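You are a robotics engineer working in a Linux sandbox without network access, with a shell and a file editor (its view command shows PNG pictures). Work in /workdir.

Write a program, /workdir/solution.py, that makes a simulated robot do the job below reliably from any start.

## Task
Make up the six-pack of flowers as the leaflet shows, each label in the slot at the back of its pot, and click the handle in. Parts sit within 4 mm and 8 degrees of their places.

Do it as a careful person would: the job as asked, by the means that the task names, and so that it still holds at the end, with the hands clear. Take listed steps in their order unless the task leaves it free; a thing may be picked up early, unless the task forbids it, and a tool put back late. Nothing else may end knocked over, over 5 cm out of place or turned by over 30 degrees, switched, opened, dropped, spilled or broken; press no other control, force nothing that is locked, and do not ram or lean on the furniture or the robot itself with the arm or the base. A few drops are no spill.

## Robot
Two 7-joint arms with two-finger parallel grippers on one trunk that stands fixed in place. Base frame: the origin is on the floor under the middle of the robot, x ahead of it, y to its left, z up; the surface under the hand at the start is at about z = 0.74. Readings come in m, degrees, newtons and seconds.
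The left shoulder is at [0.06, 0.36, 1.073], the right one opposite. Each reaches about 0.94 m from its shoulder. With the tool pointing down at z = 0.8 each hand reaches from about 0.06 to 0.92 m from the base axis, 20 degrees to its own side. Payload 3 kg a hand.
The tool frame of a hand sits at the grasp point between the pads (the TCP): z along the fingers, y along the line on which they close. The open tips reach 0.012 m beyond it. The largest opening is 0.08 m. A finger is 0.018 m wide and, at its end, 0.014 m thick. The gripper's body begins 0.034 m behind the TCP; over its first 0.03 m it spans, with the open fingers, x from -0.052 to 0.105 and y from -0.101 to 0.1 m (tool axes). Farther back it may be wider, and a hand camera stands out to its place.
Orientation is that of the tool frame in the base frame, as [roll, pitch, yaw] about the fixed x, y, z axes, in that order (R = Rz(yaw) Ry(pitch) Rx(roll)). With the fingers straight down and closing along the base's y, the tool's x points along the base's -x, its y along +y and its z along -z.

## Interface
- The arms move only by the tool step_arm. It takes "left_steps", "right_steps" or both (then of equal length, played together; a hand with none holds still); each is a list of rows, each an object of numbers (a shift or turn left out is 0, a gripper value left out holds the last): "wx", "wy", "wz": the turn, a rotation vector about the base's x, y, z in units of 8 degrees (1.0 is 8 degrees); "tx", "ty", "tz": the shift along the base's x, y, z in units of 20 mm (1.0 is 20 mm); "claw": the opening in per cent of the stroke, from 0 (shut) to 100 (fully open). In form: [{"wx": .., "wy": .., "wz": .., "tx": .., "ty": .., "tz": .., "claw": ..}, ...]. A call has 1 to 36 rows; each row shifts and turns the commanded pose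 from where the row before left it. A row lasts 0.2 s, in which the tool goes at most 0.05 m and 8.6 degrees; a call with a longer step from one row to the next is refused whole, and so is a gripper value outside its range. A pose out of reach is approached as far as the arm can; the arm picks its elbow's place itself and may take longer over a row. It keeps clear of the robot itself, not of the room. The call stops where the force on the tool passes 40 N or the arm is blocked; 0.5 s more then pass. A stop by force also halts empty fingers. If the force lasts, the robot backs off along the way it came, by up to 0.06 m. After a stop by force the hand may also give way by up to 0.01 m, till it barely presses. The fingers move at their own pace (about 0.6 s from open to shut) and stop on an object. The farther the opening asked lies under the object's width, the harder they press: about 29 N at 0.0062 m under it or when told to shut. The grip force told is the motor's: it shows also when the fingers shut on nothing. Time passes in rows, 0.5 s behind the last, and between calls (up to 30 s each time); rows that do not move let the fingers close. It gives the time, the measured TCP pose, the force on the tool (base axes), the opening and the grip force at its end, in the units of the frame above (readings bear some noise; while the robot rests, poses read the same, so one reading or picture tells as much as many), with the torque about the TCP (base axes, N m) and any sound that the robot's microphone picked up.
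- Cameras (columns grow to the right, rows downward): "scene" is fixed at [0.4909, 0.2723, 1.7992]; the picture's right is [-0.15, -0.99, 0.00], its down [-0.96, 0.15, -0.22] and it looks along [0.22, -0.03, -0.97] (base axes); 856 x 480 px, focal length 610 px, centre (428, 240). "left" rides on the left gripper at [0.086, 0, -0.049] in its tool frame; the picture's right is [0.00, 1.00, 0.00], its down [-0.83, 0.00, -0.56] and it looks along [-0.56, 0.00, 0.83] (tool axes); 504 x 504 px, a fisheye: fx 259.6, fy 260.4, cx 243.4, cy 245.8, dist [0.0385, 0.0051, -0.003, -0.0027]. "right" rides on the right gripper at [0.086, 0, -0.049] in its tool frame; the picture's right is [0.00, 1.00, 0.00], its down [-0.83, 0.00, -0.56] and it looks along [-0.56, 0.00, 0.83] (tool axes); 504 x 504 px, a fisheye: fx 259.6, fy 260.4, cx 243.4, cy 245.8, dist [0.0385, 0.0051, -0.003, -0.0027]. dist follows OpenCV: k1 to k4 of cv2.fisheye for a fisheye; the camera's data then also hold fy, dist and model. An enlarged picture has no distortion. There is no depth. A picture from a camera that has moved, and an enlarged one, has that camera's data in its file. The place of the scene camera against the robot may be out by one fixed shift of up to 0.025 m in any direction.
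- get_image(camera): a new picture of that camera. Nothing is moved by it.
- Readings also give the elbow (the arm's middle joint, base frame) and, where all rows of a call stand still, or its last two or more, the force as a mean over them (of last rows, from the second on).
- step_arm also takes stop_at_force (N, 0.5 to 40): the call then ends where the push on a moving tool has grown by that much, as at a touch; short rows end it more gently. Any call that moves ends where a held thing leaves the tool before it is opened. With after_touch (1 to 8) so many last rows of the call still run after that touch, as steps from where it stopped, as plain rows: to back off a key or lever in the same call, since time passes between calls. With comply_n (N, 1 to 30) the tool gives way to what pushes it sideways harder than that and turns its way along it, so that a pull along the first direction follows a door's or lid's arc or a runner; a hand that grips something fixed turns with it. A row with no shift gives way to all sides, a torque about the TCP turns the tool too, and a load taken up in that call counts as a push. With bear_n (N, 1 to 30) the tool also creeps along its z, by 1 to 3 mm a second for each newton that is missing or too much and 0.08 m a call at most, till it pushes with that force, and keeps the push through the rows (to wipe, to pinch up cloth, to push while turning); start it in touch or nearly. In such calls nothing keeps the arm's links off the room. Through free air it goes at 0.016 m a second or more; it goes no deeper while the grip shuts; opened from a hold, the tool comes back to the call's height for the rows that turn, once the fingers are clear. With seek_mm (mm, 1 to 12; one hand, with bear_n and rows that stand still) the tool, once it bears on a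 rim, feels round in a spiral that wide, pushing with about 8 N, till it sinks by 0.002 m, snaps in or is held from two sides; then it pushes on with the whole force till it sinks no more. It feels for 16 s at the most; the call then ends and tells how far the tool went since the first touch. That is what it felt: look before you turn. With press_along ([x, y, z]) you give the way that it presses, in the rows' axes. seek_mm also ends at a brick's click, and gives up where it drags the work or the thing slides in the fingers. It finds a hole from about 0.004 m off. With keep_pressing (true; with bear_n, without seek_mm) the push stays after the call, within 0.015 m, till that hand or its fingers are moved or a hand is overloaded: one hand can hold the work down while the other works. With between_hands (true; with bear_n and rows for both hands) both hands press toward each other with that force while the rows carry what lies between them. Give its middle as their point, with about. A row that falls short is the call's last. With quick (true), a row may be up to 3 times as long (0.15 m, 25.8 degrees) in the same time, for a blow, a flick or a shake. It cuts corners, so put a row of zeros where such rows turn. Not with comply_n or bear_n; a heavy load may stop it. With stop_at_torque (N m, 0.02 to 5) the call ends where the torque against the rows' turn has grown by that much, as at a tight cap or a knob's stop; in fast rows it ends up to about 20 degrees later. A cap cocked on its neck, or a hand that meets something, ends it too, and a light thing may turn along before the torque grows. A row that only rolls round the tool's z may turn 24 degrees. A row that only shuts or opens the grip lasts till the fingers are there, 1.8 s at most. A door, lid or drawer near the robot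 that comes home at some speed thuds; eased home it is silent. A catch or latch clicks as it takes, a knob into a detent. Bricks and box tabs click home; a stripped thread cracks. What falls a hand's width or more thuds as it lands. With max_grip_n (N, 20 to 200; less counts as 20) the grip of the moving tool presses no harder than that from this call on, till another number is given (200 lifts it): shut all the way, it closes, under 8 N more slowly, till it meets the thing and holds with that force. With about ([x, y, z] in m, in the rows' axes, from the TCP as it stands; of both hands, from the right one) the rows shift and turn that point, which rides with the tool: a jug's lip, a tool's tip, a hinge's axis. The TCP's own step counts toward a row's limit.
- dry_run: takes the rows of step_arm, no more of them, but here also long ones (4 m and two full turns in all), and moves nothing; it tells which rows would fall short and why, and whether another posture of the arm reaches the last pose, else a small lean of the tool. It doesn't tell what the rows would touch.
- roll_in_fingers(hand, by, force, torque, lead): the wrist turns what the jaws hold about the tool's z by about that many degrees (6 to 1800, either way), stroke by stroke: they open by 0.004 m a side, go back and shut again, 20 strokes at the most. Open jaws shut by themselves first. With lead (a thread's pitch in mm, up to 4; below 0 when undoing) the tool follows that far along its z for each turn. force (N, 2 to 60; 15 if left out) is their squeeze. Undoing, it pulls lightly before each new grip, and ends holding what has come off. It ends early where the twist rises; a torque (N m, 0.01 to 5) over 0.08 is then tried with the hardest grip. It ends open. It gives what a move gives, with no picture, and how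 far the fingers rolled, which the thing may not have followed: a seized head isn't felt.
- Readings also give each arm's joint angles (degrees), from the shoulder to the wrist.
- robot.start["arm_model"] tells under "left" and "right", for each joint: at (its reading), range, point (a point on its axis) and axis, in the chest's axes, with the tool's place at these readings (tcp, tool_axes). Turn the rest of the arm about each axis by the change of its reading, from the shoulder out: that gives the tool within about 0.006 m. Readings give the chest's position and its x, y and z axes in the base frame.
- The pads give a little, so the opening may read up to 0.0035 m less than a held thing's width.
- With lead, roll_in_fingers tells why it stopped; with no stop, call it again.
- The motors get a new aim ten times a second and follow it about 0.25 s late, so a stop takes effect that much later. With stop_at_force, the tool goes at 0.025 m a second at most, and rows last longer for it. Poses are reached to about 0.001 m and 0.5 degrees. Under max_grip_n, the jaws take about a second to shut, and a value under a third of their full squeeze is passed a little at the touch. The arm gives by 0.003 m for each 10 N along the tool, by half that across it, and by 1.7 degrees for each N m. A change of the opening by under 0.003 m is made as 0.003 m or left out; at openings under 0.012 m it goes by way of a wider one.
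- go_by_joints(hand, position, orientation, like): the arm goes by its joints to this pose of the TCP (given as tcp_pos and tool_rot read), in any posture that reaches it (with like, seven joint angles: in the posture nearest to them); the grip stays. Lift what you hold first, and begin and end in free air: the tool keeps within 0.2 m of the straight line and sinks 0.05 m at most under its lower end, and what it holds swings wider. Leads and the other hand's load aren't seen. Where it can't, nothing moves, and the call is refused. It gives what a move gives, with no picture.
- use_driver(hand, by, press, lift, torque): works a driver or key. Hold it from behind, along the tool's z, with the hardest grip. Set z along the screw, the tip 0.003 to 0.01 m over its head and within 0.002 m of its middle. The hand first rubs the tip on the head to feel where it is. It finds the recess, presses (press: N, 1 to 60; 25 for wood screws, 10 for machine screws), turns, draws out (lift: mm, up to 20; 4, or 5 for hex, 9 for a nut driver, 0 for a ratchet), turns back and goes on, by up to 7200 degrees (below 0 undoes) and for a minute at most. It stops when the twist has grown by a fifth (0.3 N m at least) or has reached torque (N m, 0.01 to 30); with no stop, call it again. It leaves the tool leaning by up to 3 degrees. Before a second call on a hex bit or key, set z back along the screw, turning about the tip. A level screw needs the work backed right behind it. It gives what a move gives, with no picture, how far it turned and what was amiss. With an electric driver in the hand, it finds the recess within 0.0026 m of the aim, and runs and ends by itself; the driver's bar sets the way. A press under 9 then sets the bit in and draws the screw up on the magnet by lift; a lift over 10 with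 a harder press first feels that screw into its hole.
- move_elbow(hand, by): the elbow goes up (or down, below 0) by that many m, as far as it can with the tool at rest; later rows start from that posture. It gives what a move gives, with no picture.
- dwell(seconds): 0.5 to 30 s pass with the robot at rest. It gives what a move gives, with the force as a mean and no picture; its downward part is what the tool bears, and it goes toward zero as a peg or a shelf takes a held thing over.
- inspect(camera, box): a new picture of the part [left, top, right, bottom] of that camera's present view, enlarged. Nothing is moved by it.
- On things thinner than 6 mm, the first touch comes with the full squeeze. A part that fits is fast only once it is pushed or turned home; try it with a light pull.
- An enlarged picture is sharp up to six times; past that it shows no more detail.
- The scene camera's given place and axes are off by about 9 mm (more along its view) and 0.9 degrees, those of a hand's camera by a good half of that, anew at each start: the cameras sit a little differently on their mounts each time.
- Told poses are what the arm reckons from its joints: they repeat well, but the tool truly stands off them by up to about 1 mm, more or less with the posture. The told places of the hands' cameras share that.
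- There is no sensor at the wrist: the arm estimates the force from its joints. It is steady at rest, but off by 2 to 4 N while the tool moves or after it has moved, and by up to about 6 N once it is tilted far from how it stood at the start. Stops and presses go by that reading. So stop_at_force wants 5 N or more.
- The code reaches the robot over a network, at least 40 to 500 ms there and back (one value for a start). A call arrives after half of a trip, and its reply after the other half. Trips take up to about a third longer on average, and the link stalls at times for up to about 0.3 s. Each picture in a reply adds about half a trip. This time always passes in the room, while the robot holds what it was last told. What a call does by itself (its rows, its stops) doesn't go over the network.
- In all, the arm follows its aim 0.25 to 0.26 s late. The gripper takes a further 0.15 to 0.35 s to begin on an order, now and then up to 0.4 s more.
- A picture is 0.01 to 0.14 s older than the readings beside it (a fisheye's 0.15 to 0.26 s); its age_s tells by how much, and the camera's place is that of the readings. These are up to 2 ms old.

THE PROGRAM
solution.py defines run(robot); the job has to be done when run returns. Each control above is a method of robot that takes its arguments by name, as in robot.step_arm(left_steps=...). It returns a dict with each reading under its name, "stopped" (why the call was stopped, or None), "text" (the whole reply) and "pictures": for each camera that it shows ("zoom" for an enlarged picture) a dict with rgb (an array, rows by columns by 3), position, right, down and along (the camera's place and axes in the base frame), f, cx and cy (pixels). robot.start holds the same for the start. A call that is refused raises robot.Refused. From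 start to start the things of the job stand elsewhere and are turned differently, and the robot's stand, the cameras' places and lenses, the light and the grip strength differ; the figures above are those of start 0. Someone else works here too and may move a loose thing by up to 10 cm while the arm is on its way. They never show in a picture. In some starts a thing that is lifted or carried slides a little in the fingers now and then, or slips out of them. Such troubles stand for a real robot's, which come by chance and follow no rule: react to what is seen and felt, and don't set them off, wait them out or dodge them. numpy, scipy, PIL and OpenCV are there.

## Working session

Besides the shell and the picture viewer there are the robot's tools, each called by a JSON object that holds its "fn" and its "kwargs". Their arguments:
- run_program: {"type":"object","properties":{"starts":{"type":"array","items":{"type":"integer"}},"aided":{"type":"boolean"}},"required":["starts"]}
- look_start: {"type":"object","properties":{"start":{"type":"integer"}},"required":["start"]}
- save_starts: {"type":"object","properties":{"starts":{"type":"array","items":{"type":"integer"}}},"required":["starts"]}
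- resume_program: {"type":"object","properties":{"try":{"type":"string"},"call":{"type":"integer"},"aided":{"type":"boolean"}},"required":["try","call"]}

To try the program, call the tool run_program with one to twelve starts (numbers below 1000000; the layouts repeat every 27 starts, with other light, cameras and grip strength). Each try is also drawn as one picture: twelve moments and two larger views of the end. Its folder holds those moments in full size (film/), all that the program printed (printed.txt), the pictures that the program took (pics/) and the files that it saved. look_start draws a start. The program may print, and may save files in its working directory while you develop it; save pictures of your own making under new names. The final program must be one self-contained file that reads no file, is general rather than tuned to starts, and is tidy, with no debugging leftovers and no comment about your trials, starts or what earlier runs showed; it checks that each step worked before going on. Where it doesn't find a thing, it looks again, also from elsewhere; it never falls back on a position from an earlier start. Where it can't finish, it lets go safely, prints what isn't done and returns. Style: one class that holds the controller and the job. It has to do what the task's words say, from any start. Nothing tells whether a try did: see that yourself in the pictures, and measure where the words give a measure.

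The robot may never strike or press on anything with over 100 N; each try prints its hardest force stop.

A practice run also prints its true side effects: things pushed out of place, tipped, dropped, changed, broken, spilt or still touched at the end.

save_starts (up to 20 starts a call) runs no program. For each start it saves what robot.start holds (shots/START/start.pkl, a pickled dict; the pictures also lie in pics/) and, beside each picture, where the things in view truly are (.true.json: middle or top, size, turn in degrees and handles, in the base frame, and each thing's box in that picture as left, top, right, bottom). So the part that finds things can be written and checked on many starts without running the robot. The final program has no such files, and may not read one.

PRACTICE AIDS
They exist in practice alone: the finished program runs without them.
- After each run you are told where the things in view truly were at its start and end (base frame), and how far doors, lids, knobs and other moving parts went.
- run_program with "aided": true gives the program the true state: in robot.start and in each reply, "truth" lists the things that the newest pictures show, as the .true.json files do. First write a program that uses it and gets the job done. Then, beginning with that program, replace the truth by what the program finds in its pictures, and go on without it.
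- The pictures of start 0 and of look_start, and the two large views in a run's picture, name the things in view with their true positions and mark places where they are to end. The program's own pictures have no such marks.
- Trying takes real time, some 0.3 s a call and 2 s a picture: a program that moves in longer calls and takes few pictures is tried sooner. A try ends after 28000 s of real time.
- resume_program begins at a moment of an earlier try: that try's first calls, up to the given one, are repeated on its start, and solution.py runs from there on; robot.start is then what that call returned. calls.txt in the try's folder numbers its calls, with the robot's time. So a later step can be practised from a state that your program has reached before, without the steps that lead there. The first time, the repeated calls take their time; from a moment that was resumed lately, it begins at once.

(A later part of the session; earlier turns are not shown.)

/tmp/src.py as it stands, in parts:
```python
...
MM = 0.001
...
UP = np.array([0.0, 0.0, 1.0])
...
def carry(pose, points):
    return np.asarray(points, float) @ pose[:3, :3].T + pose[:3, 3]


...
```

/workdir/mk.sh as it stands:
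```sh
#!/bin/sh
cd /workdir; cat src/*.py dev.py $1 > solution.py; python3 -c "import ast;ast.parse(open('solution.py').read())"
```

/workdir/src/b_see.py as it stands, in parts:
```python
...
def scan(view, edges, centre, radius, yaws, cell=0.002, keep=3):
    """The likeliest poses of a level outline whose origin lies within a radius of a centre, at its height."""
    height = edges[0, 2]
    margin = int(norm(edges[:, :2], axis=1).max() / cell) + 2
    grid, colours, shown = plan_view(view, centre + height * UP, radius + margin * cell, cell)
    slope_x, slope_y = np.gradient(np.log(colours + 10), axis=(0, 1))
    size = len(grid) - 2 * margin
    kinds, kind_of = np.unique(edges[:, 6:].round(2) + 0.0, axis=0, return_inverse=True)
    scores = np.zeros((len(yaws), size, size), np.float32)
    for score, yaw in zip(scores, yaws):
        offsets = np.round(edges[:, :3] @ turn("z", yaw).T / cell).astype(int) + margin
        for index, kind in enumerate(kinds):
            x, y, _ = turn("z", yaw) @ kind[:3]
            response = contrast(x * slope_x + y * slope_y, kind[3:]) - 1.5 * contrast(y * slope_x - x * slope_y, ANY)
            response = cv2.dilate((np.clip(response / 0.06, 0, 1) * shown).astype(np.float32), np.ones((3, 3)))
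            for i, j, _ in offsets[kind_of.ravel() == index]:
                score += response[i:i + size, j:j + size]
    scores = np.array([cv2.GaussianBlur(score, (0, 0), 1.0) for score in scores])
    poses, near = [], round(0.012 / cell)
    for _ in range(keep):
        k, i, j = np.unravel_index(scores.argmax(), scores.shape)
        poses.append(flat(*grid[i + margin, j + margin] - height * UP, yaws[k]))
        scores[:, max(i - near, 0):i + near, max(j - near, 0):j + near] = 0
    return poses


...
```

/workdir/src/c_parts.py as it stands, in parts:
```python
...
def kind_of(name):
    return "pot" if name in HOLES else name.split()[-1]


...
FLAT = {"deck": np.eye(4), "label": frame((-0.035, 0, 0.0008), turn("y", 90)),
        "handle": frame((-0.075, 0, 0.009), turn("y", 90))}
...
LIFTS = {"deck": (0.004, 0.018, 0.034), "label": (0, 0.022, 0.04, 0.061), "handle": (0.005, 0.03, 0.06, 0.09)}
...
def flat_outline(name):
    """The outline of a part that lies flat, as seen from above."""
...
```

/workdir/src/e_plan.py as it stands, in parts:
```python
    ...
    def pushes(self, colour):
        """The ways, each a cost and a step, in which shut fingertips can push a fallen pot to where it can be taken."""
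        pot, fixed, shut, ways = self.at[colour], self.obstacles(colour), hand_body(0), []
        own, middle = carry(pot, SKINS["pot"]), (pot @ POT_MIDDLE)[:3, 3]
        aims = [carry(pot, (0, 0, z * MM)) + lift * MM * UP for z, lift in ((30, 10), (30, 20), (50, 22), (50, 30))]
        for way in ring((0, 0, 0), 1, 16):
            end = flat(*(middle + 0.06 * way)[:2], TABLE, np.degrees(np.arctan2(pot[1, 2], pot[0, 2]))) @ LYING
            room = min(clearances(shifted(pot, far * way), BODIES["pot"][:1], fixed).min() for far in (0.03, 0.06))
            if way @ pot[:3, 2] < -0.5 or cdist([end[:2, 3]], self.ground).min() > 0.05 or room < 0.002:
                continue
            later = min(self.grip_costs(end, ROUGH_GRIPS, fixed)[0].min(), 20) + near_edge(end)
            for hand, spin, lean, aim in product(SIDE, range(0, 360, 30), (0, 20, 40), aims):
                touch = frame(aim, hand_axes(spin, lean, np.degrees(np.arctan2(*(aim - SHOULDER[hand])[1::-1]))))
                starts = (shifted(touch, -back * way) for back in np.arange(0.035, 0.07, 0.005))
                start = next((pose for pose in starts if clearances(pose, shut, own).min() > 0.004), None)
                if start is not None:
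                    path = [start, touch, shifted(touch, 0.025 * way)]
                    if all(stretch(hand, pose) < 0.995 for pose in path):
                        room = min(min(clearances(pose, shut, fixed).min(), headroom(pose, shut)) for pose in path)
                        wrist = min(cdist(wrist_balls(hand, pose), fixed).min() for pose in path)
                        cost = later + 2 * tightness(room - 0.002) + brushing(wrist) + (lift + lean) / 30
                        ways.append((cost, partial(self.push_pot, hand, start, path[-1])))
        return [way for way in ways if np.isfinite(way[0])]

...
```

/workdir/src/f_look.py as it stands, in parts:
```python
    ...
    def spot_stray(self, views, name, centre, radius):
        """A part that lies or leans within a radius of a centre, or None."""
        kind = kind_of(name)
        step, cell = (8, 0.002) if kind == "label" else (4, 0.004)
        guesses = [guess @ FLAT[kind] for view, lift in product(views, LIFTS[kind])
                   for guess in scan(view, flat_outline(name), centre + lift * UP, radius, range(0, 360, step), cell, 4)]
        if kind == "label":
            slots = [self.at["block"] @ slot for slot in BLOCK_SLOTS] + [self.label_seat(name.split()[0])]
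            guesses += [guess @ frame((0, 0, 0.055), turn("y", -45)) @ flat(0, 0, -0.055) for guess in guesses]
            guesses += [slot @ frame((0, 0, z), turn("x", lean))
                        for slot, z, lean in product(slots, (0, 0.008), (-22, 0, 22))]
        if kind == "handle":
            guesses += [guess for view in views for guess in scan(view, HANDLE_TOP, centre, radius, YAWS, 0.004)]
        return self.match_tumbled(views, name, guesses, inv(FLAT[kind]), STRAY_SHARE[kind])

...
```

```bash
cd /workdir && cat src/g_job.py
```

```text
    # The job

    def attempt(self, step):
        """Tells whether a step worked; what slips out of a hand meanwhile is taken to be on the table under it."""
        try:
            return step()
        except InterruptedError as slip:
            name = self.held[slip.args[0]][0]
            self.release(slip.args[0], 0.07)
            self.at[name] = levelled(self.at[name])
            self.stray.add(name)
            return False

    def persist(self, name, step, tries=9):
        """Repeats a step till a part is in its place."""
        if not any(self.attempt(step) for _ in range(tries)):
            raise RuntimeError(f"the {name} could not be put in its place")
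        self.done.append(name)

    def get_bearings(self):
        """Finds the carrier, calibrates both cameras on it, and finds the parts and the free ground."""
        for y, spin in ((0.3, 180), (0.2, 170), (0.4, -170), (0.1, 180)):
            centre = np.array([0.74, y, TABLE])
            self.at.pop("carrier", None)
            seen = self.find_carrier(self.view_from("left", centre, 0.3, 0.46, spin), centre, 0.2)
            if self.note("carrier", seen) is not None and self.calibrate("left", ((spin, 30), (-90, 0), (0, 0))):
                break
        else:
            raise RuntimeError("the carrier was not found")
        views = [self.search(["deck", "handle"], self.at["carrier"][:2, 3] + (0, 0.25))]
        centre = np.r_[self.at["carrier"][:2, 3] - (0, 0.28), TABLE]
        self.view_from("right", centre, 0.3, 0.46)
        if not self.calibrate("right", ((180, 30), (90, 0), (30, 0))):
            self.search(["carrier"], self.at["carrier"][:2, 3])
            if not self.calibrate("right", ((170, 25), (100, 0), (40, 0))):
                raise RuntimeError("the right camera could not be calibrated")
        views.append(self.search(["block", *HOLES], centre))
        hull = cv2.convexHull(self.obstacles("handle", "handle stand")[:, :2].astype(np.float32))
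        back = np.mean(sorted(self.at[colour][0, 3] for colour in HOLES)[3:])
        grid = product(np.arange(back, hull[:, 0, 0].min() + 0.025, -0.03), centre[1] + np.arange(-0.2, 0.53, 0.04))
        self.ground = [spot for spot in grid if cv2.pointPolygonTest(hull, spot, True) > 0.02
                       or any(bare(view, (*spot, TABLE)) for view in views)]

    def check_load(self, hand, views, slack=IN_PADS, rolls=(0,)):
        """Measures how the thing in a hand lies there, also if it has slid or swung; tells whether it was seen."""
        (name, grip), tool = self.held[hand], self.tool(hand)
        small = [frame(rotation=turn("xy", (roll, swing))) for roll in rolls for swing in rolls]
        large = [frame((x * MM, 0, z * MM), turn("y", swing))
                 for swing, x, z in product(range(-15, 16, 3), (0, -4, 4), (0, 5))]
        for slides, least in ((small, SURE_SHARE), (small + large, LEAST_SHARE)):
            seen = self.match(views, name, [tool @ slide @ grip for slide in slides], slack, inv(grip), least)
            if seen is not None:
                self.held[hand] = name, inv(tool) @ seen
                for view in views:
                    view["bodies"][name] = seen, BODIES[kind_of(name)]
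                return True
        return False

    def check_carrier(self, hand):
        """Makes sure where the carrier is; tells whether it is still about where it was."""
        known = self.at["carrier"]
        view = self.look(hand, carry(known, CARRIER[:, :3] * 1.1))
        if self.note("carrier", self.match([view], "carrier", [known], LEVEL, least=SURE_SHARE)) is None:
            self.search(["carrier"], known[:2, 3])
            return False
        return near(known, self.at["carrier"], 0.004, 2)

    def line_up(self, measure, hover, ends, play, skew):
        """Brings the left hand's load over its place, till a picture shows its ends within some play of that.

        Returns the place as last measured, or None where it or the load isn't seen. A small skew is left alone.
        """
        for attempt in range(8):
            place = measure()
            if place is None:
                return None
            goal, load = shifted(place, hover * UP), self.load("left")
            if attempt and (abs(carry(inv(goal) @ load, ends) - ends) < play).all():
                break
            over = self.tool_for("left", frame(goal[:3, 3], load[:3, :3]) if near(goal, load, 1, skew) else goal)
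            self.move("left", shifted(over, 0.006 * UP), over, pace=0.006)
        return place

    # Parts that have slipped out of the hand

    def regain(self, name, grips):
        """Takes a step toward holding a stray part in the left hand by one of some grips; tells if it is now held."""
        self.find_stray(name)
        self.check_carrier(self.working)
        return self.plan_regain(name, grips)()

    def take_stray(self, name, hand, pose, grip, pinch=None):
        """Lifts a stray part by its usual grip, or by a pinch of a given width."""
        kind, self.at[name] = kind_of(name), pose
        opening = pinch + 0.008 if pinch else GRIP_WIDTHS[kind] + 0.016
        force = GENTLE if pinch and kind == "label" else FIRM
        self.travel(hand, reachable(hand, backed(pose @ grip, 0.04)), opening=opening)
        if not self.grasp(hand, name, pose @ grip, force, pinch, short=0.011 if kind == "deck" else 0.005):
            return False
        self.move(hand, reachable(hand, above(self.tool(hand), 0.04)), pace=0.01)
        return True

    def lay_stray(self, name, hand, grip, width, bed):
        """Lays a stray part down in a better place; returns False, as it is then still to be taken."""
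        if self.take_stray(name, hand, self.at[name], grip, width):
            self.put_down(hand, bed)
        return False

    def drag_label(self, name, hand, press, path):
        """Slides a flat label along a path under shut fingertips; returns False, as it is then still to be taken."""
        touch = path[0] @ press
        self.travel(hand, shifted(touch, 0.02 * UP), opening=0)
        self.move(hand, shifted(touch, -0.008 * UP), pace=0.002, stop_at_force=7)
        higher = self.tool(hand)[2, 3] - touch[2, 3] - 0.0015
        if abs(higher) < 0.012:
            self.move(hand, *(shifted(pose @ press, higher * UP) for pose in path[1:]), pace=0.008, stop_at_force=18)
            self.at[name] = self.tool(hand) @ inv(press) @ FLAT["label"]
        self.rise(hand, 0.04, opening=0.05)
        return False

    def pass_stray(self, name, pinch, width, grip):
        """The right hand pinches a part and holds it out, and the left takes it over by a grip."""
        if not self.take_stray(name, "right", self.at[name], pinch, width):
            return False
        pose, turned = self.meeting(name, grip)
        self.travel("right", self.tool_for("right", pose))
        self.at[name] = self.load("right") @ inv(pose) @ turned
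        grasp = self.at[name] @ grip
        self.cross("left", backed(grasp, 0.05), 0.95, opening=GRIP_WIDTHS[kind_of(name)] + 0.02)
        if not self.grasp("left", name, grasp, FIRM):
            self.park("left")
            self.put_down("right")
            return False
        del self.held["right"]
        self.working, self.taken_from["left"] = "left", self.origin[name]
        self.claw("right", width + 0.02)
        self.move("right", backed(self.tool("right"), 0.06), pace=0.02)
        self.park("right")
        return True

    def put_down(self, hand, place=None):
        """Sets the thing in a hand down at a place, or where it was taken."""
        goal = self.tool_for(hand, self.taken_from[hand] if place is None else place)
        self.travel(hand, reachable(hand, shifted(goal, 0.04 * UP)))
        self.move(hand, goal, pace=0.005, stop_at_force=6)
        self.release(hand, self.width(hand) + 0.009)

    # The deck

    def take_deck(self):
        if "deck" in self.stray:
            return self.regain("deck", [DECK_GRIP])
        self.travel("left", reachable("left", shifted(self.at["deck"] @ DECK_GRIP, 0.1 * UP)), opening=0.045)
        deck = self.sight(self.look("left", carry(self.at["deck"], DECK[:, :3] * 1.1)), "deck", 0.015)
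        if deck is not None:
            self.move("left", shifted(deck @ DECK_GRIP, 0.03 * UP))
            if self.grasp("left", "deck", deck @ DECK_GRIP, FIRM):
                self.at.setdefault("empty deck", deck)
                return True
        self.search(["deck"], self.at["deck"][:2, 3])
        return False

    def aim_deck(self, slack=STEADY):
        """Measures the held deck and the carrier in one picture; returns the deck's seat, or None."""
        view = self.look("left", carry(self.load("left"), np.c_[oblong(0.075, 0.06, 0, 0.072), np.zeros(4)]), 4)
        if not self.check_load("left", [view]):
            return None
        carrier = self.note("carrier", self.match([view], "carrier", [self.at["carrier"]], slack))
        return None if carrier is None else carrier @ flat(0, 0, DECK_SEAT)

    def lay_deck(self):
        if "left" not in self.held and not self.take_deck():
            return False
        self.travel("left", self.tool_for("left", self.at["carrier"] @ flat(0, 0, DECK_SEAT + 0.07)), 0.86)
        seat = self.aim_deck(LEVEL)
        if seat is not None:
            self.move("left", self.tool_for("left", shifted(seat, 0.016 * UP)), stop_at_force=8)
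            seat = self.line_up(self.aim_deck, 0.01, DECK_CORNERS, (0.0006, 0.0006, 0.002), 0.15)
        if seat is None:
            self.search(["carrier"], self.at["carrier"][:2, 3])
            return False
        self.rise("left", seat[2, 3] + 0.0005 - self.load("left")[2, 3], pace=0.004, stop_at_force=7)
        seat = self.aim_deck()
        if seat is None or carry(inv(seat) @ self.load("left"), DECK_CORNERS)[:, 2].max() > 0.004:
            return False
        self.release("left", 0.04)
        self.rise("left", 0.12)
        view = self.look("left", carry(seat, DECK[:, :3] * 1.25))
        return near(seat, self.note("deck", self.match([view], "deck", [seat], FREE)), 0.004, 2)

    # The pots

    def look_at_pot(self, hand, colour):
        pot = self.at[colour]
        return self.look(hand, ring(carry(pot, (0, 0, 0.042)), 0.06), 1.3 if fallen(pot) else 2.5)

    def check_pot(self, hand, colour):
        """Sees whether a pot is where it is taken to be, and which way its slot faces, from other sides if need be."""
        view = self.look_at_pot(hand, colour)
        if self.sight(view, colour, 0.012) is None:
            return False
        if fallen(self.at[colour]):
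            return True
        if flower_on(view, self.at[colour]) not in (colour, None):
            return False
        for spin in (-90, 90, 0):
            if self.turn_of_pot(view, colour):
                break
            view = self.view_from(hand, carry(self.at[colour], SLOT[:3, 3]), 0.06, 0.22, spin, 0)
        return True

    def take_pot(self, colour, hand, place):
        _, _, grip, _ = self.best_carry(colour, hand, [(place, 0)])
        if grip is None:
            return False
        self.travel(hand, reachable(hand, above(self.at[colour] @ grip, 0.07)), opening=0.07)
        if not self.check_pot(hand, colour):
            return False
        _, _, grip, hold = self.best_carry(colour, hand, [(place, 0)])
        if grip is None:
            return False
        grasp, points = self.at[colour] @ grip, self.obstacles(colour)
        opening = max(np.minimum(span(grip) + np.array([0.016, 0.01, 0.005]), 0.08),
                      key=lambda width: min(clearances(grasp, hand_body(width), points).min(), 0.003))
        if not near(grasp, self.tool(hand), 0.1, 12):
            self.travel(hand, reachable(hand, above(grasp, 0.07)))
        if not self.move(hand, above(grasp, 0.035), opening=opening, stop_at_force=6):
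            return False
        known = self.at[colour]
        if not near(known, self.sight(self.look_at_pot(hand, colour), colour, 0.004), 0.003, 4):
            return False
        if not self.grasp(hand, colour, grasp, GENTLE, leeway=0.004 if place is None else 0.017):
            return False
        self.held[hand] = colour, self.held[hand][1] @ grip @ inv(hold)
        if fallen(known):
            self.move(hand, above(grasp, 0.03), pace=0.01)
        return True

    def put_pot(self, colour, hand, place):
        """Sets the pot in a hand down at a place, or in its hole for None; tells whether it was then seen there."""
        for _ in range(3):
            goal = self.seat(colour) if place is None else place
            self.travel(hand, reachable(hand, self.tool_for(hand, shifted(goal, 0.06 * UP))))
            if not fallen(goal):
                self.check_load(hand, [self.look(hand, carry(self.load(hand), ring((0, 0, 0.056), 0.04)))])
            if place is None and not self.check_carrier(hand):
                continue
            goal = self.seat(colour) if place is None else place
            self.move(hand, self.tool_for(hand, shifted(goal, 0.035 * UP)))
            self.move(hand, self.tool_for(hand, shifted(goal, -0.008 * UP)), stop_at_force=6)
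            if self.load(hand)[2, 3] < goal[2, 3] + (0.005 if place is None else 0.02):
                break
        else:
            self.put_down(hand)
            return False
        self.release(hand, max(self.width(hand) + 0.006, 0.058))
        self.move(hand, reachable(hand, above(self.tool(hand), 0.07)), pace=0.02)
        self.at[colour] = goal
        seen = self.sight(self.look_at_pot(hand, colour), colour, 0.012)
        if not near(goal, seen, 0.004 if place is None else 0.01, 8):
            return False
        if place is None:
            self.at[colour] = goal
            self.done.append(colour)
        return True

    def move_pot(self, colour, hand, place):
        return self.take_pot(colour, hand, place) and self.put_pot(colour, hand, place)

    def push_pot(self, hand, start, end):
        """Pushes a fallen pot along with shut fingertips; returns False, as the pot then has to be found anew."""
        self.travel(hand, reachable(hand, above(start, 0.07)), opening=0)
        if self.move(hand, start, stop_at_force=6):
            self.move(hand, end, stop_at_force=8)
        self.move(hand, reachable(hand, above(self.tool(hand), 0.07)), pace=0.02, opening=0.07)
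        return False

    def set_pots(self):
        plan, dead_ends = None, 0
        for _ in range(60):
            loose = [colour for colour in HOLES if colour not in self.done]
            lying = [colour for colour in loose if fallen(self.at[colour])]
            if not loose:
                return
            if not plan:
                plan = next(filter(None, map(self.plan_recovery, lying)), None) if lying else self.plan_pots()
            dead_ends += not plan
            if dead_ends > 2:
                break
            if not plan or not self.attempt(plan.pop(0)):
                plan = None
                self.search(loose, np.mean([self.at[colour][:2, 3] for colour in loose], axis=0))
        raise RuntimeError("no way was found to set the remaining pots")

    # The labels

    def read_labels(self):
        """Finds the block and notes which label stands in which of its slots."""
        for spin in (0, 180, -30, -150):
            view = self.view_from("left", self.at["block"][:3, 3] + 0.04 * UP, 0.12, 0.25, spin, 0)
            block = self.sight(view, "block", 0.015)
            if block is None:
                self.search(["block"], self.at["block"][:2, 3])
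                continue
            for slot in BLOCK_SLOTS:
                if colour := commonest_colour(view, carry(block @ slot, HEAD_FACE)):
                    self.slots[colour] = slot
            if len(self.slots) == len(HOLES):
                del self.at["block labels"]
                self.note("block", block)
                return
        raise RuntimeError("not all labels were found in the block")

    def take_label(self, colour):
        name = colour + " label"

        def reach(grip, end):
            return max(0.99, stretch("left", shifted(end @ grip, 0.02 * UP)))

        if name in self.stray:
            grips = sorted(LABEL_GRIPS, key=lambda grip: reach(grip, self.at[colour] @ SLOT))
            return self.regain(name, [grip for grip in grips if reach(grip, self.at[colour] @ SLOT) < 1])
        grip = min(LABEL_GRIPS, key=lambda grip: max(reach(grip, self.at[name]), reach(grip, self.at[colour] @ SLOT)))
        self.travel("left", shifted(self.at[name] @ grip, 0.03 * UP), opening=0.018)
        if self.sight(self.look("left", carry(self.at["block"], BLOCK * 1.1)), "block", 0.01) is not None:
            self.move("left", shifted(self.at[name] @ grip, 0.018 * UP))
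            if self.grasp("left", name, self.at[name] @ grip, FIRM):
                del self.slots[colour]
                self.rise("left", 0.03, pace=0.01)
                return True
        self.search(["block"], self.at["block"][:2, 3])
        return False

    def aim_label(self, colour):
        """Measures the held label and its slot in one picture; returns the slot's pose, or None."""
        name, slot = colour + " label", self.at[colour] @ SLOT
        view = self.look("left", ring(slot[:3, 3] + 0.012 * UP, 0.034), 8)
        label = self.match([view], name, [self.load("left") @ flat(x * MM, 0, 0) for x in (-1, 0, 1)], HELD_LABEL)
        if label is None:
            return None
        self.held["left"], view["bodies"][name] = (name, inv(self.tool("left")) @ label), (label, BODIES["label"])
        guesses = [slot @ flat(x * MM, y * MM, 0) for x in (-2, 0, 2) for y in (-2, 0, 2)]
        seen = self.match([view], colour + " slot", guesses, SLOT_SLACK)
        if seen is None:
            return None
        slot = flat(*seen[:2, 3], slot[2, 3], heading(seen))
        self.at[colour] = slot @ inv(SLOT)
        return slot

    def set_label(self, colour):
        if "left" not in self.held and not self.take_label(colour):
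            return False
        self.travel("left", self.tool_for("left", shifted(self.at[colour] @ SLOT, 0.012 * UP)))
        for _ in range(4):
            slot = self.line_up(lambda: self.aim_label(colour), 0.003, np.zeros((1, 3)), (0.0006, 0.002, 0.002), 2.5)
            if slot is None:
                self.travel("left", shifted(self.tool("left"), 0.08 * UP))
                self.check_carrier("left")
                return False
            depth = self.load("left")[2, 3] - slot[2, 3] + 0.0075
            if self.rise("left", -depth, pace=0.004, stop_at_force=6) and self.load("left")[2, 3] < slot[2, 3] - 0.005:
                self.release("left", 0.008)
                self.rise("left", 0.03, pace=0.01)
                return self.settle_label(colour)
            self.rise("left", 0.01, pace=0.005)
        return False

    def settle_label(self, colour):
        """Sees whether a label has slid to the bottom of its slot, and taps it down if not."""
        name, seat = colour + " label", self.label_seat(colour)
        for spin in (180, 0, -150, -30):
            view = self.view_from("left", seat[:3, 3] + 0.045 * UP, 0.05, 0.2, spin, 0, 5)
            guesses = [seat @ frame((0, 0, z * MM), turn("x", lean)) for z in (0, 4, 8, 12, 16) for lean in (-3, 0, 3)]
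            label = self.match([view], name, guesses, SET_LABEL)
            if label is None:
                continue
            self.at[name] = label
            if near(seat, label, 0.004, 8):
                return True
            tap = seat @ frame((0.007, 0, 0.083), hand_axes(-90))
            self.travel("left", shifted(tap, 0.025 * UP), opening=0)
            self.move("left", tap, pace=0.004, stop_at_force=6)
        raise RuntimeError(f"the {name} was not seen in its slot")

    # The handle

    def take_handle(self):
        if "handle" in self.stray:
            return self.regain("handle", [HANDLE_GRIP])
        self.travel("left", reachable("left", shifted(self.at["handle"] @ HANDLE_GRIP, 0.08 * UP)), 0.97, opening=0.045)
        handle = self.sight(self.look("left", carry(self.at["handle"], np.vstack(HANDLE_PARTS) * 1.1)), "handle", 0.015)
        if handle is not None:
            self.move("left", shifted(handle @ HANDLE_GRIP, 0.03 * UP))
            if self.grasp("left", "handle", handle @ HANDLE_GRIP, FIRM):
                self.rise("left", 0.035, pace=0.01)
                return True
        self.search(["handle"], self.at["handle"][:2, 3])
        return False

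    def aim_handle(self):
        """Measures the held handle and the carrier from above and from the side; returns the sockets' top, or None."""
        views = [self.look("left", ring(carry(self.at["carrier"], (0, y, 0.045)), 0.05), 2) for y in (0.11, -0.105)]
        carrier = self.note("carrier", self.match(views, "carrier", [self.at["carrier"]], LEVEL))
        if carrier is None:
            return None
        side = self.look("right", carry(carrier, [(x, y, z) for x, y in oblong(0.08, 0.14) for z in (0, 0.21)]), 2)
        seen = self.match([side], "carrier", [carrier], LEVEL)
        if seen is not None:
            side["pose"] = carrier @ inv(seen) @ side["pose"]
        found = self.check_load("left", [side] + views, HELD_HANDLE, (0, -1.2, 1.2))
        return carrier @ flat(0, 0, SOCKET_TOP) if found else None

    def fit_handle(self):
        if "left" not in self.held and not self.take_handle():
            return False
        self.travel("left", self.tool_for("left", self.at["carrier"] @ flat(0, 0, SOCKET_TOP + 0.015)), 1.0)
        facing, target = heading(self.at["carrier"]) + 65, carry(self.at["carrier"], (0, -0.07, 0.08))
        self.cross("right", self.stance("right", target, 0.34, hand_axes(facing, 22, facing)), 0.95)
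        top = self.line_up(self.aim_handle, 0.005, HANDLE_ENDS, (0.0012, 0.0012, 0.002), 0.3)
        if top is None:
            self.search(["carrier"], self.at["carrier"][:2, 3])
            return False
        self.rise("left", TABLE - self.load("left")[2, 3], pace=0.004, stop_at_force=7)
        if self.load("left")[2, 3] > TABLE + HANDLE_SEAT + 0.008:
            return False
        for force in (15, 22, 30):
            self.play("left", [{}] * 5, bear_n=force, press_along=[0, 0, -1])
            if any(sound in self.now["text"].partition("heard:")[2] for sound in ("snap", "click")):
                self.release("left", 0.04)
                self.rise("left", 0.08, pace=0.03)
                return True
        return False

    def work(self):
        self.get_bearings()
        self.persist("deck", self.lay_deck)
        self.set_pots()
        self.read_labels()
        for colour in HOLES:
            self.persist(colour + " label", lambda: self.set_label(colour))
        self.persist("handle", self.fit_handle)
        for hand in SIDE:
            self.park(hand)

    def give_up(self, trouble):
        """Says what isn't done, puts back what the hands hold and takes them clear."""
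        parts = ["deck", *HOLES, *(colour + " label" for colour in HOLES), "handle"]
        undone = [name + " pot" * (name in HOLES) for name in parts if name not in self.done]
        print(f"Stopped: {trouble}. Not done: {', '.join(undone) or 'taking the hands away'}.")
        for step in [partial(self.put_down, hand) for hand in self.held] + [partial(self.park, hand) for hand in SIDE]:
            with suppress(self.robot.Refused):
                self.attempt(step)


def run(robot):
    job = SixPack(robot)
    try:
        job.work()
    except Exception as trouble:  # whatever it is, the hands are to end empty and clear
        job.give_up(trouble)
```

```bash
cd /workdir && python3 - <<'E'
import re
def rep(p,a,b):
    s=open(p).read(); assert s.count(a)==1,(p,a,s.count(a)); open(p,'w').write(s.replace(a,b))
rep('src/e_plan.py','''        aims = [carry(pot, (0, 0, z * MM)) + lift * MM * UP for z, lift in ((30, 10), (30, 20), (50, 22), (50, 30))]
''','''        aims = [(carry(pot, (0, 0, z * MM)) + lift * MM * UP, lift)
                for z, lift in ((30, 10), (30, 20), (50, 22), (50, 30))]
''')
rep('src/e_plan.py','for hand, spin, lean, aim in product','for hand, spin, lean, (aim, lift) in product')
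rep('src/b_see.py','kinds, kind_of = np.unique','kinds, members = np.unique')
rep('src/b_see.py','offsets[kind_of.ravel() == index]','offsets[members.ravel() == index]')
rep('src/b_see.py','poses, near = [], round','poses, apart = [], round')
rep('src/b_see.py','max(i - near, 0):i + near, max(j - near, 0):j + near]','max(i - apart, 0):i + apart, max(j - apart, 0):j + apart]')
rep('src/f_look.py','''        step, cell = (8, 0.002) if kind == "label" else (4, 0.004)
        guesses = [guess @ FLAT[kind] for view, lift in product(views, LIFTS[kind])
                   for guess in scan(view, flat_outline(name), centre + lift * UP, radius, range(0, 360, step), cell, 4)]
''','''        yaws, cell = (range(0, 360, 8), 0.002) if kind == "label" else (range(0, 360, 4), 0.004)
        guesses = [guess @ FLAT[kind] for view, lift in product(views, LIFTS[kind])
                   for guess in scan(view, flat_outline(name), centre + lift * UP, radius, yaws, cell, 4)]
''')
E
for f in src/*.py; do echo "== $f"; head -c 60 $f | od -c | head -2; tail -c 12 $f | od -c | head -1; done; cat src/*.py | awk 'length>120{print NR": "length}'; python3 lint.py; diff <(grep -n "lift + lean" src_old6/e_plan.py) /dev/null; grep -n "def pushes" -A14 src_old6/e_plan.py
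```

```text
== src/a_geom.py
0000000   "   "   "   M   a   k   e   s       u   p       t   h   e    
0000020   s   i   x   -   p   a   c   k       o   f       f   l   o   w
0000000       *       a   n   g   l   e   s   ]  \n  \n
== src/b_see.py
0000000  \n   #       A   n       e   d   g   e       i   s       a    
0000020   r   o   w   :       i   t   s       p   l   a   c   e   ,    
0000000   w   [   "   w   h   i   t   e   "   ]  \n  \n
== src/c_parts.py
0000000  \n   d   e   f       b   o   t   h   _   e   n   d   s   (   e
0000020   d   g   e   s   )   :  \n                   r   e   t   u   r
0000000       <       d   e   g   r   e   e   s  \n  \n
== src/d_arm.py
0000000  \n  \n   c   l   a   s   s       S   i   x   P   a   c   k   :
0000020  \n                   "   "   "   T   h   e       c   o   n   t
0000000   .   h   e   l   d   [   h   a   n   d   ]  \n
== src/e_plan.py
0000000                   #       P   l   a   n   n   i   n   g       t
0000020   h   e       p   o   t   s   '       m   o   v   e   s  \n  \n
0000000   e   t   u   r   n       p   o   s   e   s  \n
== src/f_look.py
0000000  \n                   #       L   o   o   k   i   n   g  \n  \n
0000020                   @   s   t   a   t   i   c   m   e   t   h   o
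0000000   e   t   u   r   n       F   a   l   s   e  \n
== src/g_job.py
0000000  \n                   #       T   h   e       j   o   b  \n  \n
0000020                   d   e   f       a   t   t   e   m   p   t   (
0000000   u   p   (   t   r   o   u   b   l   e   )  \n
unused ['run'] []
no method set()
1845 lines; triple blanks 1
1d0
< 143:                        cost = later + 2 * tightness(room - 0.002) + brushing(wrist) + (lift + lean) / 30
123:    def pushes(self, colour):
124-        """The ways, each a cost and a step, in which shut fingertips can push a fallen pot to where it can be taken."""
125-        pot, fixed, shut, ways = self.at[colour], self.obstacles(colour), hand_body(0), []
126-        own, middle = carry(pot, SKINS["pot"]), (pot @ POT_MIDDLE)[:3, 3]
127-        for way in ring((0, 0, 0), 1, 16):
128-            end = flat(*(middle + 0.06 * way)[:2], TABLE, np.degrees(np.arctan2(pot[1, 2], pot[0, 2]))) @ LYING
129-            if way @ pot[:3, 2] < -0.5 or cdist([end[:2, 3]], self.ground).min() > 0.05 or min(
130-                    clearances(shifted(pot, far * way), BODIES["pot"][:1], fixed).min() for far in (0.03, 0.06)) < 0.002:
131-                continue
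132-            later = min(self.grip_costs(end, ROUGH_GRIPS, fixed)[0].min(), 20) + near_edge(end)
133-            for hand, spin, lean, (along, lift) in product(SIDE, range(0, 360, 30), (0, 20, 40), ((30, 10), (30, 20), (50, 22), (50, 30))):
134-                aim = carry(pot, (0, 0, along * MM)) + lift * MM * UP
135-                touch = frame(aim, hand_axes(spin, lean, np.degrees(np.arctan2(*(aim - SHOULDER[hand])[1::-1]))))
136-                starts = (shifted(touch, -back * way) for back in np.arange(0.035, 0.07, 0.005))
137-                start = next((pose for pose in starts if clearances(pose, shut, own).min() > 0.004), None)
```

```bash
cd /workdir && cat ex3.py; echo ------; cat drop.py; echo -----; cat tr.sh sm.py sd.py; ls; python3 -m pyflakes --version; python3 -m pycodestyle --version
```

```text
def drop_on_way(s,hand,goal,rng,height=0.92,lo=0.0):
    a=s.tool(hand); path=[a]
    for g in (raised(a,height),raised(goal,height),goal): path+=between(hand,path[-1],reachable(hand,g),0.045)
    k=int(rng.uniform(lo,1)*(len(path)-3))
    steps=[np.r_[(b[:3,3]-a[:3,3])/0.02,rotvec(b[:3,:3]@a[:3,:3].T)/8] for a,b in zip(path,path[1:])]
    rows=[dict(zip(("tx","ty","tz","wx","wy","wz"),st.tolist())) for st in steps][:k+3]
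    rows[k]['claw']=(s.width(hand)+0.008)/0.0008; s.play(hand,rows[:36]); say('DROP',s.held[hand][0],s.load(hand))
def hook(s,names):
    rng=np.random.default_rng(int(s.now['right_tcp_pos'][0]*1e5+s.now['right_tcp_pos'][1]*1e4)+globals().get('SEED',0)); travel=SixPack.travel
    def t(self,hand,goal,height=0.92,**k):
        if hand in self.held and self.held[hand][0] in names and hand=='left':
            names.remove(self.held[hand][0]); self.park('right'); self.working=hand; drop_on_way(self,hand,goal,rng,height); truth(self,self.held[hand][0]); raise InterruptedError(hand)
        return travel(self,hand,goal,height,**k)
    SixPack.travel=t
def tolerant(s,name,step):
    try: s.persist(name,step)
    except RuntimeError as e:
        say('Error',repr(e)); truth(s,name)
        for h in list(s.held): s.put_down(h)
------
def experiment(s):
    rng=np.random.default_rng(int(s.tool('right')[0,3]*1e5)); dropped=set(); put=SixPack.put_pot
    def put_pot(self,colour,hand,place):
        if colour not in dropped and not fallen(self.taken_from[hand]):
            dropped.add(colour)
            goal=self.seat(colour) if place is None else place
            a=raised(self.tool(hand),0.92); b=raised(self.tool_for(hand,goal),0.92)
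            path=between(hand,a,b,0.01); p=path[int(rng.random()**1.5*len(path))]
            az=rng.random()*6.283; p=frame(p[:3,3],Rotation.from_rotvec(np.radians(rng.uniform(14,26))*np.array([np.cos(az),np.sin(az),0])).as_matrix()@p[:3,:3])
            self.move(hand,reachable(hand,a),reachable(hand,p)); say('DROP',colour,self.load(hand))
            raise InterruptedError(hand)
        return put(self,colour,hand,place)
    SixPack.put_pot=put_pot
    s.get_bearings(); s.persist("deck", s.lay_deck); s.set_pots()
-----
#!/bin/sh
# compact trace of a run
grep -v "match v\|match_tumbled\|move_elbow" /workdir/runs/$1/trace.txt | sed 's/  */ /g; s/(left hand)//; s/(right hand)//; s/; the commanded.*//' | cut -c1-${2:-150}
# summary of runs: sm.py prefix
import sys,glob,re
for d in sorted(glob.glob(f'/workdir/runs/{sys.argv[1]}*'),key=lambda d:int(d.split('start')[-1])):
    L=open(d+'/trace.txt').read().split('\n'); print('==',d.split('/')[-1],L[-2][:4],L[-2].split('clock')[-1])
    seen_search=0
    for i,l in enumerate(L):
        k=0
        if '> search' in l: seen_search+=1; k=seen_search>2
        if any(w in l for w in('False','Error','TEXT','SLIP','SHORT','  File')) or (' None ' in l and 'match' in l): k=1
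        if 'heard: snap' in l or 'SHORT' in l and ' w 0.040' in l or 'slot None' in l and 'take_pot' in [x for x in L[:i] if '> ' in x][-1]: k=0
        if 'STOP' in l:
            e=re.search(r'err \[(.*?)\]',l)[1].split(); k=not(3<float(e[2])<13 and 'touch' in l and float(re.search(r' w (\S+)',l)[1])>.01)
        if 'HELD' in l:
            e=list(map(float,re.search(r'\[(.*?)\]',l)[1].split())); t=re.search(r'tilt (\S+) believed (\S+)',l); k=max(map(abs,e))>2.6 or abs(float(t[1].replace('None','0'))-float(t[2]))>2.4
        if 'TRUE' in l and not any('release' in x or 'claw' in x for x in L[max(i-3,0):i]): k=1
        if k: print(re.sub(' +',' ',l)[:int(sys.argv[2]) if len(sys.argv)>2 else 135])
# drop-test summary: sd.py prefix [width]
import sys,glob,re
for d in sorted(glob.glob(f'/workdir/runs/{sys.argv[1]}*'),key=lambda d:int(d.split('start')[-1])):
    L=open(d+'/trace.txt').read().split('\n'); print('==',d.split('/')[-1],L[-2][:4],L[-2].split('clock')[-1]); on=False; last=''
    for l in L:
        l=re.sub(' +',' ',l); l=re.sub(r'(-?\d+)\.\d\b',r'\1',l); k=False
        if 'DROP' in l or 'SLIP' in l: on=True; l=l.split('[')[0]; k=True
        if 'plan_pots' in l: k='None'==l.split('-> ')[-1].strip()
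        if 'TRUE' in l and 'tilt 0' not in l: k=True; l=l.split(' was')[0]
        if on and any(w in l for w in('plan_recovery','False','Error','  File','find_fallen -> [','plan_loos','push_pot')): k=True
        if on and 'STOP' in l:
            e=re.search(r'err \[(.*?)\]',l)[1].split(); k=not(3<float(e[2])<13 and 'touch' in l); l=l.split(' F ')[0]
        if 'claw' in l and re.search(r' 0 -> (\S+)',l) and on: k=abs(float(l.split('-> ')[1])-.0517)>.002
        if k and l[4:]!=last: print(l[:int(sys.argv[2]) if len(sys.argv)>2 else 110]); last=l[4:]
base.py
core.py
dev.py
drop.py
ed.py
ex.py
ex1.py
ex2.py
ex3.py
fk.py
hres.sh
lint.py
m1.py
meas.py
mk.sh
mkres.py
mont.py
pics
runs
sd.py
shots
sm.py
solution.py
src
src_old1
src_old2
src_old3
src_old4
src_old5
src_old6
start0
t1.py
t10.py
t11.py
t12.py
t13.py
t14.py
t15.py
t16.py
t17.py
t18.py
t19.py
t2.py
t20.py
t21.py
t22.py
t23.py
t24.py
t25.py
t26.py
t27.py
t28.py
t29.py
t3.py
t30.py
t31.py
t32.py
t33.py
t34.py
t35.py
t36.py
t37.py
t4.py
t40.py
t41.py
t42.py
t43.py
t44.py
t45.py
t46.py
t5.py
t6.py
t7.py
t8.py
t9.py
tools.py
tr.sh
truths.py
v
python3.13: No module named pyflakes
python3.13: No module named pycodestyle
```

```bash
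cd /workdir && python3 - <<'E'
s=open('src/d_arm.py').read(); open('src/d_arm.py','w').write(s[1:])
s=open('src/e_plan.py').read(); open('src/e_plan.py','w').write('\n'+s)
E
python3 lint.py; ./mk.sh; tail -3 solution.py; nproc; df -h /workdir | tail -1
```

```text
unused ['run'] []
no method set()
1845 lines; triple blanks 0
    finally:
        say('end',s.done,s.fix,'clock',s.now['clock'])
        pickle.dump(dict(views=_VIEWS,state={k:v for k,v in s.__dict__.items() if k not in('robot','lens','now')}),open('dev.pkl','wb'))
2
/dev/vda        252G  2.1G   80G   3% /
```

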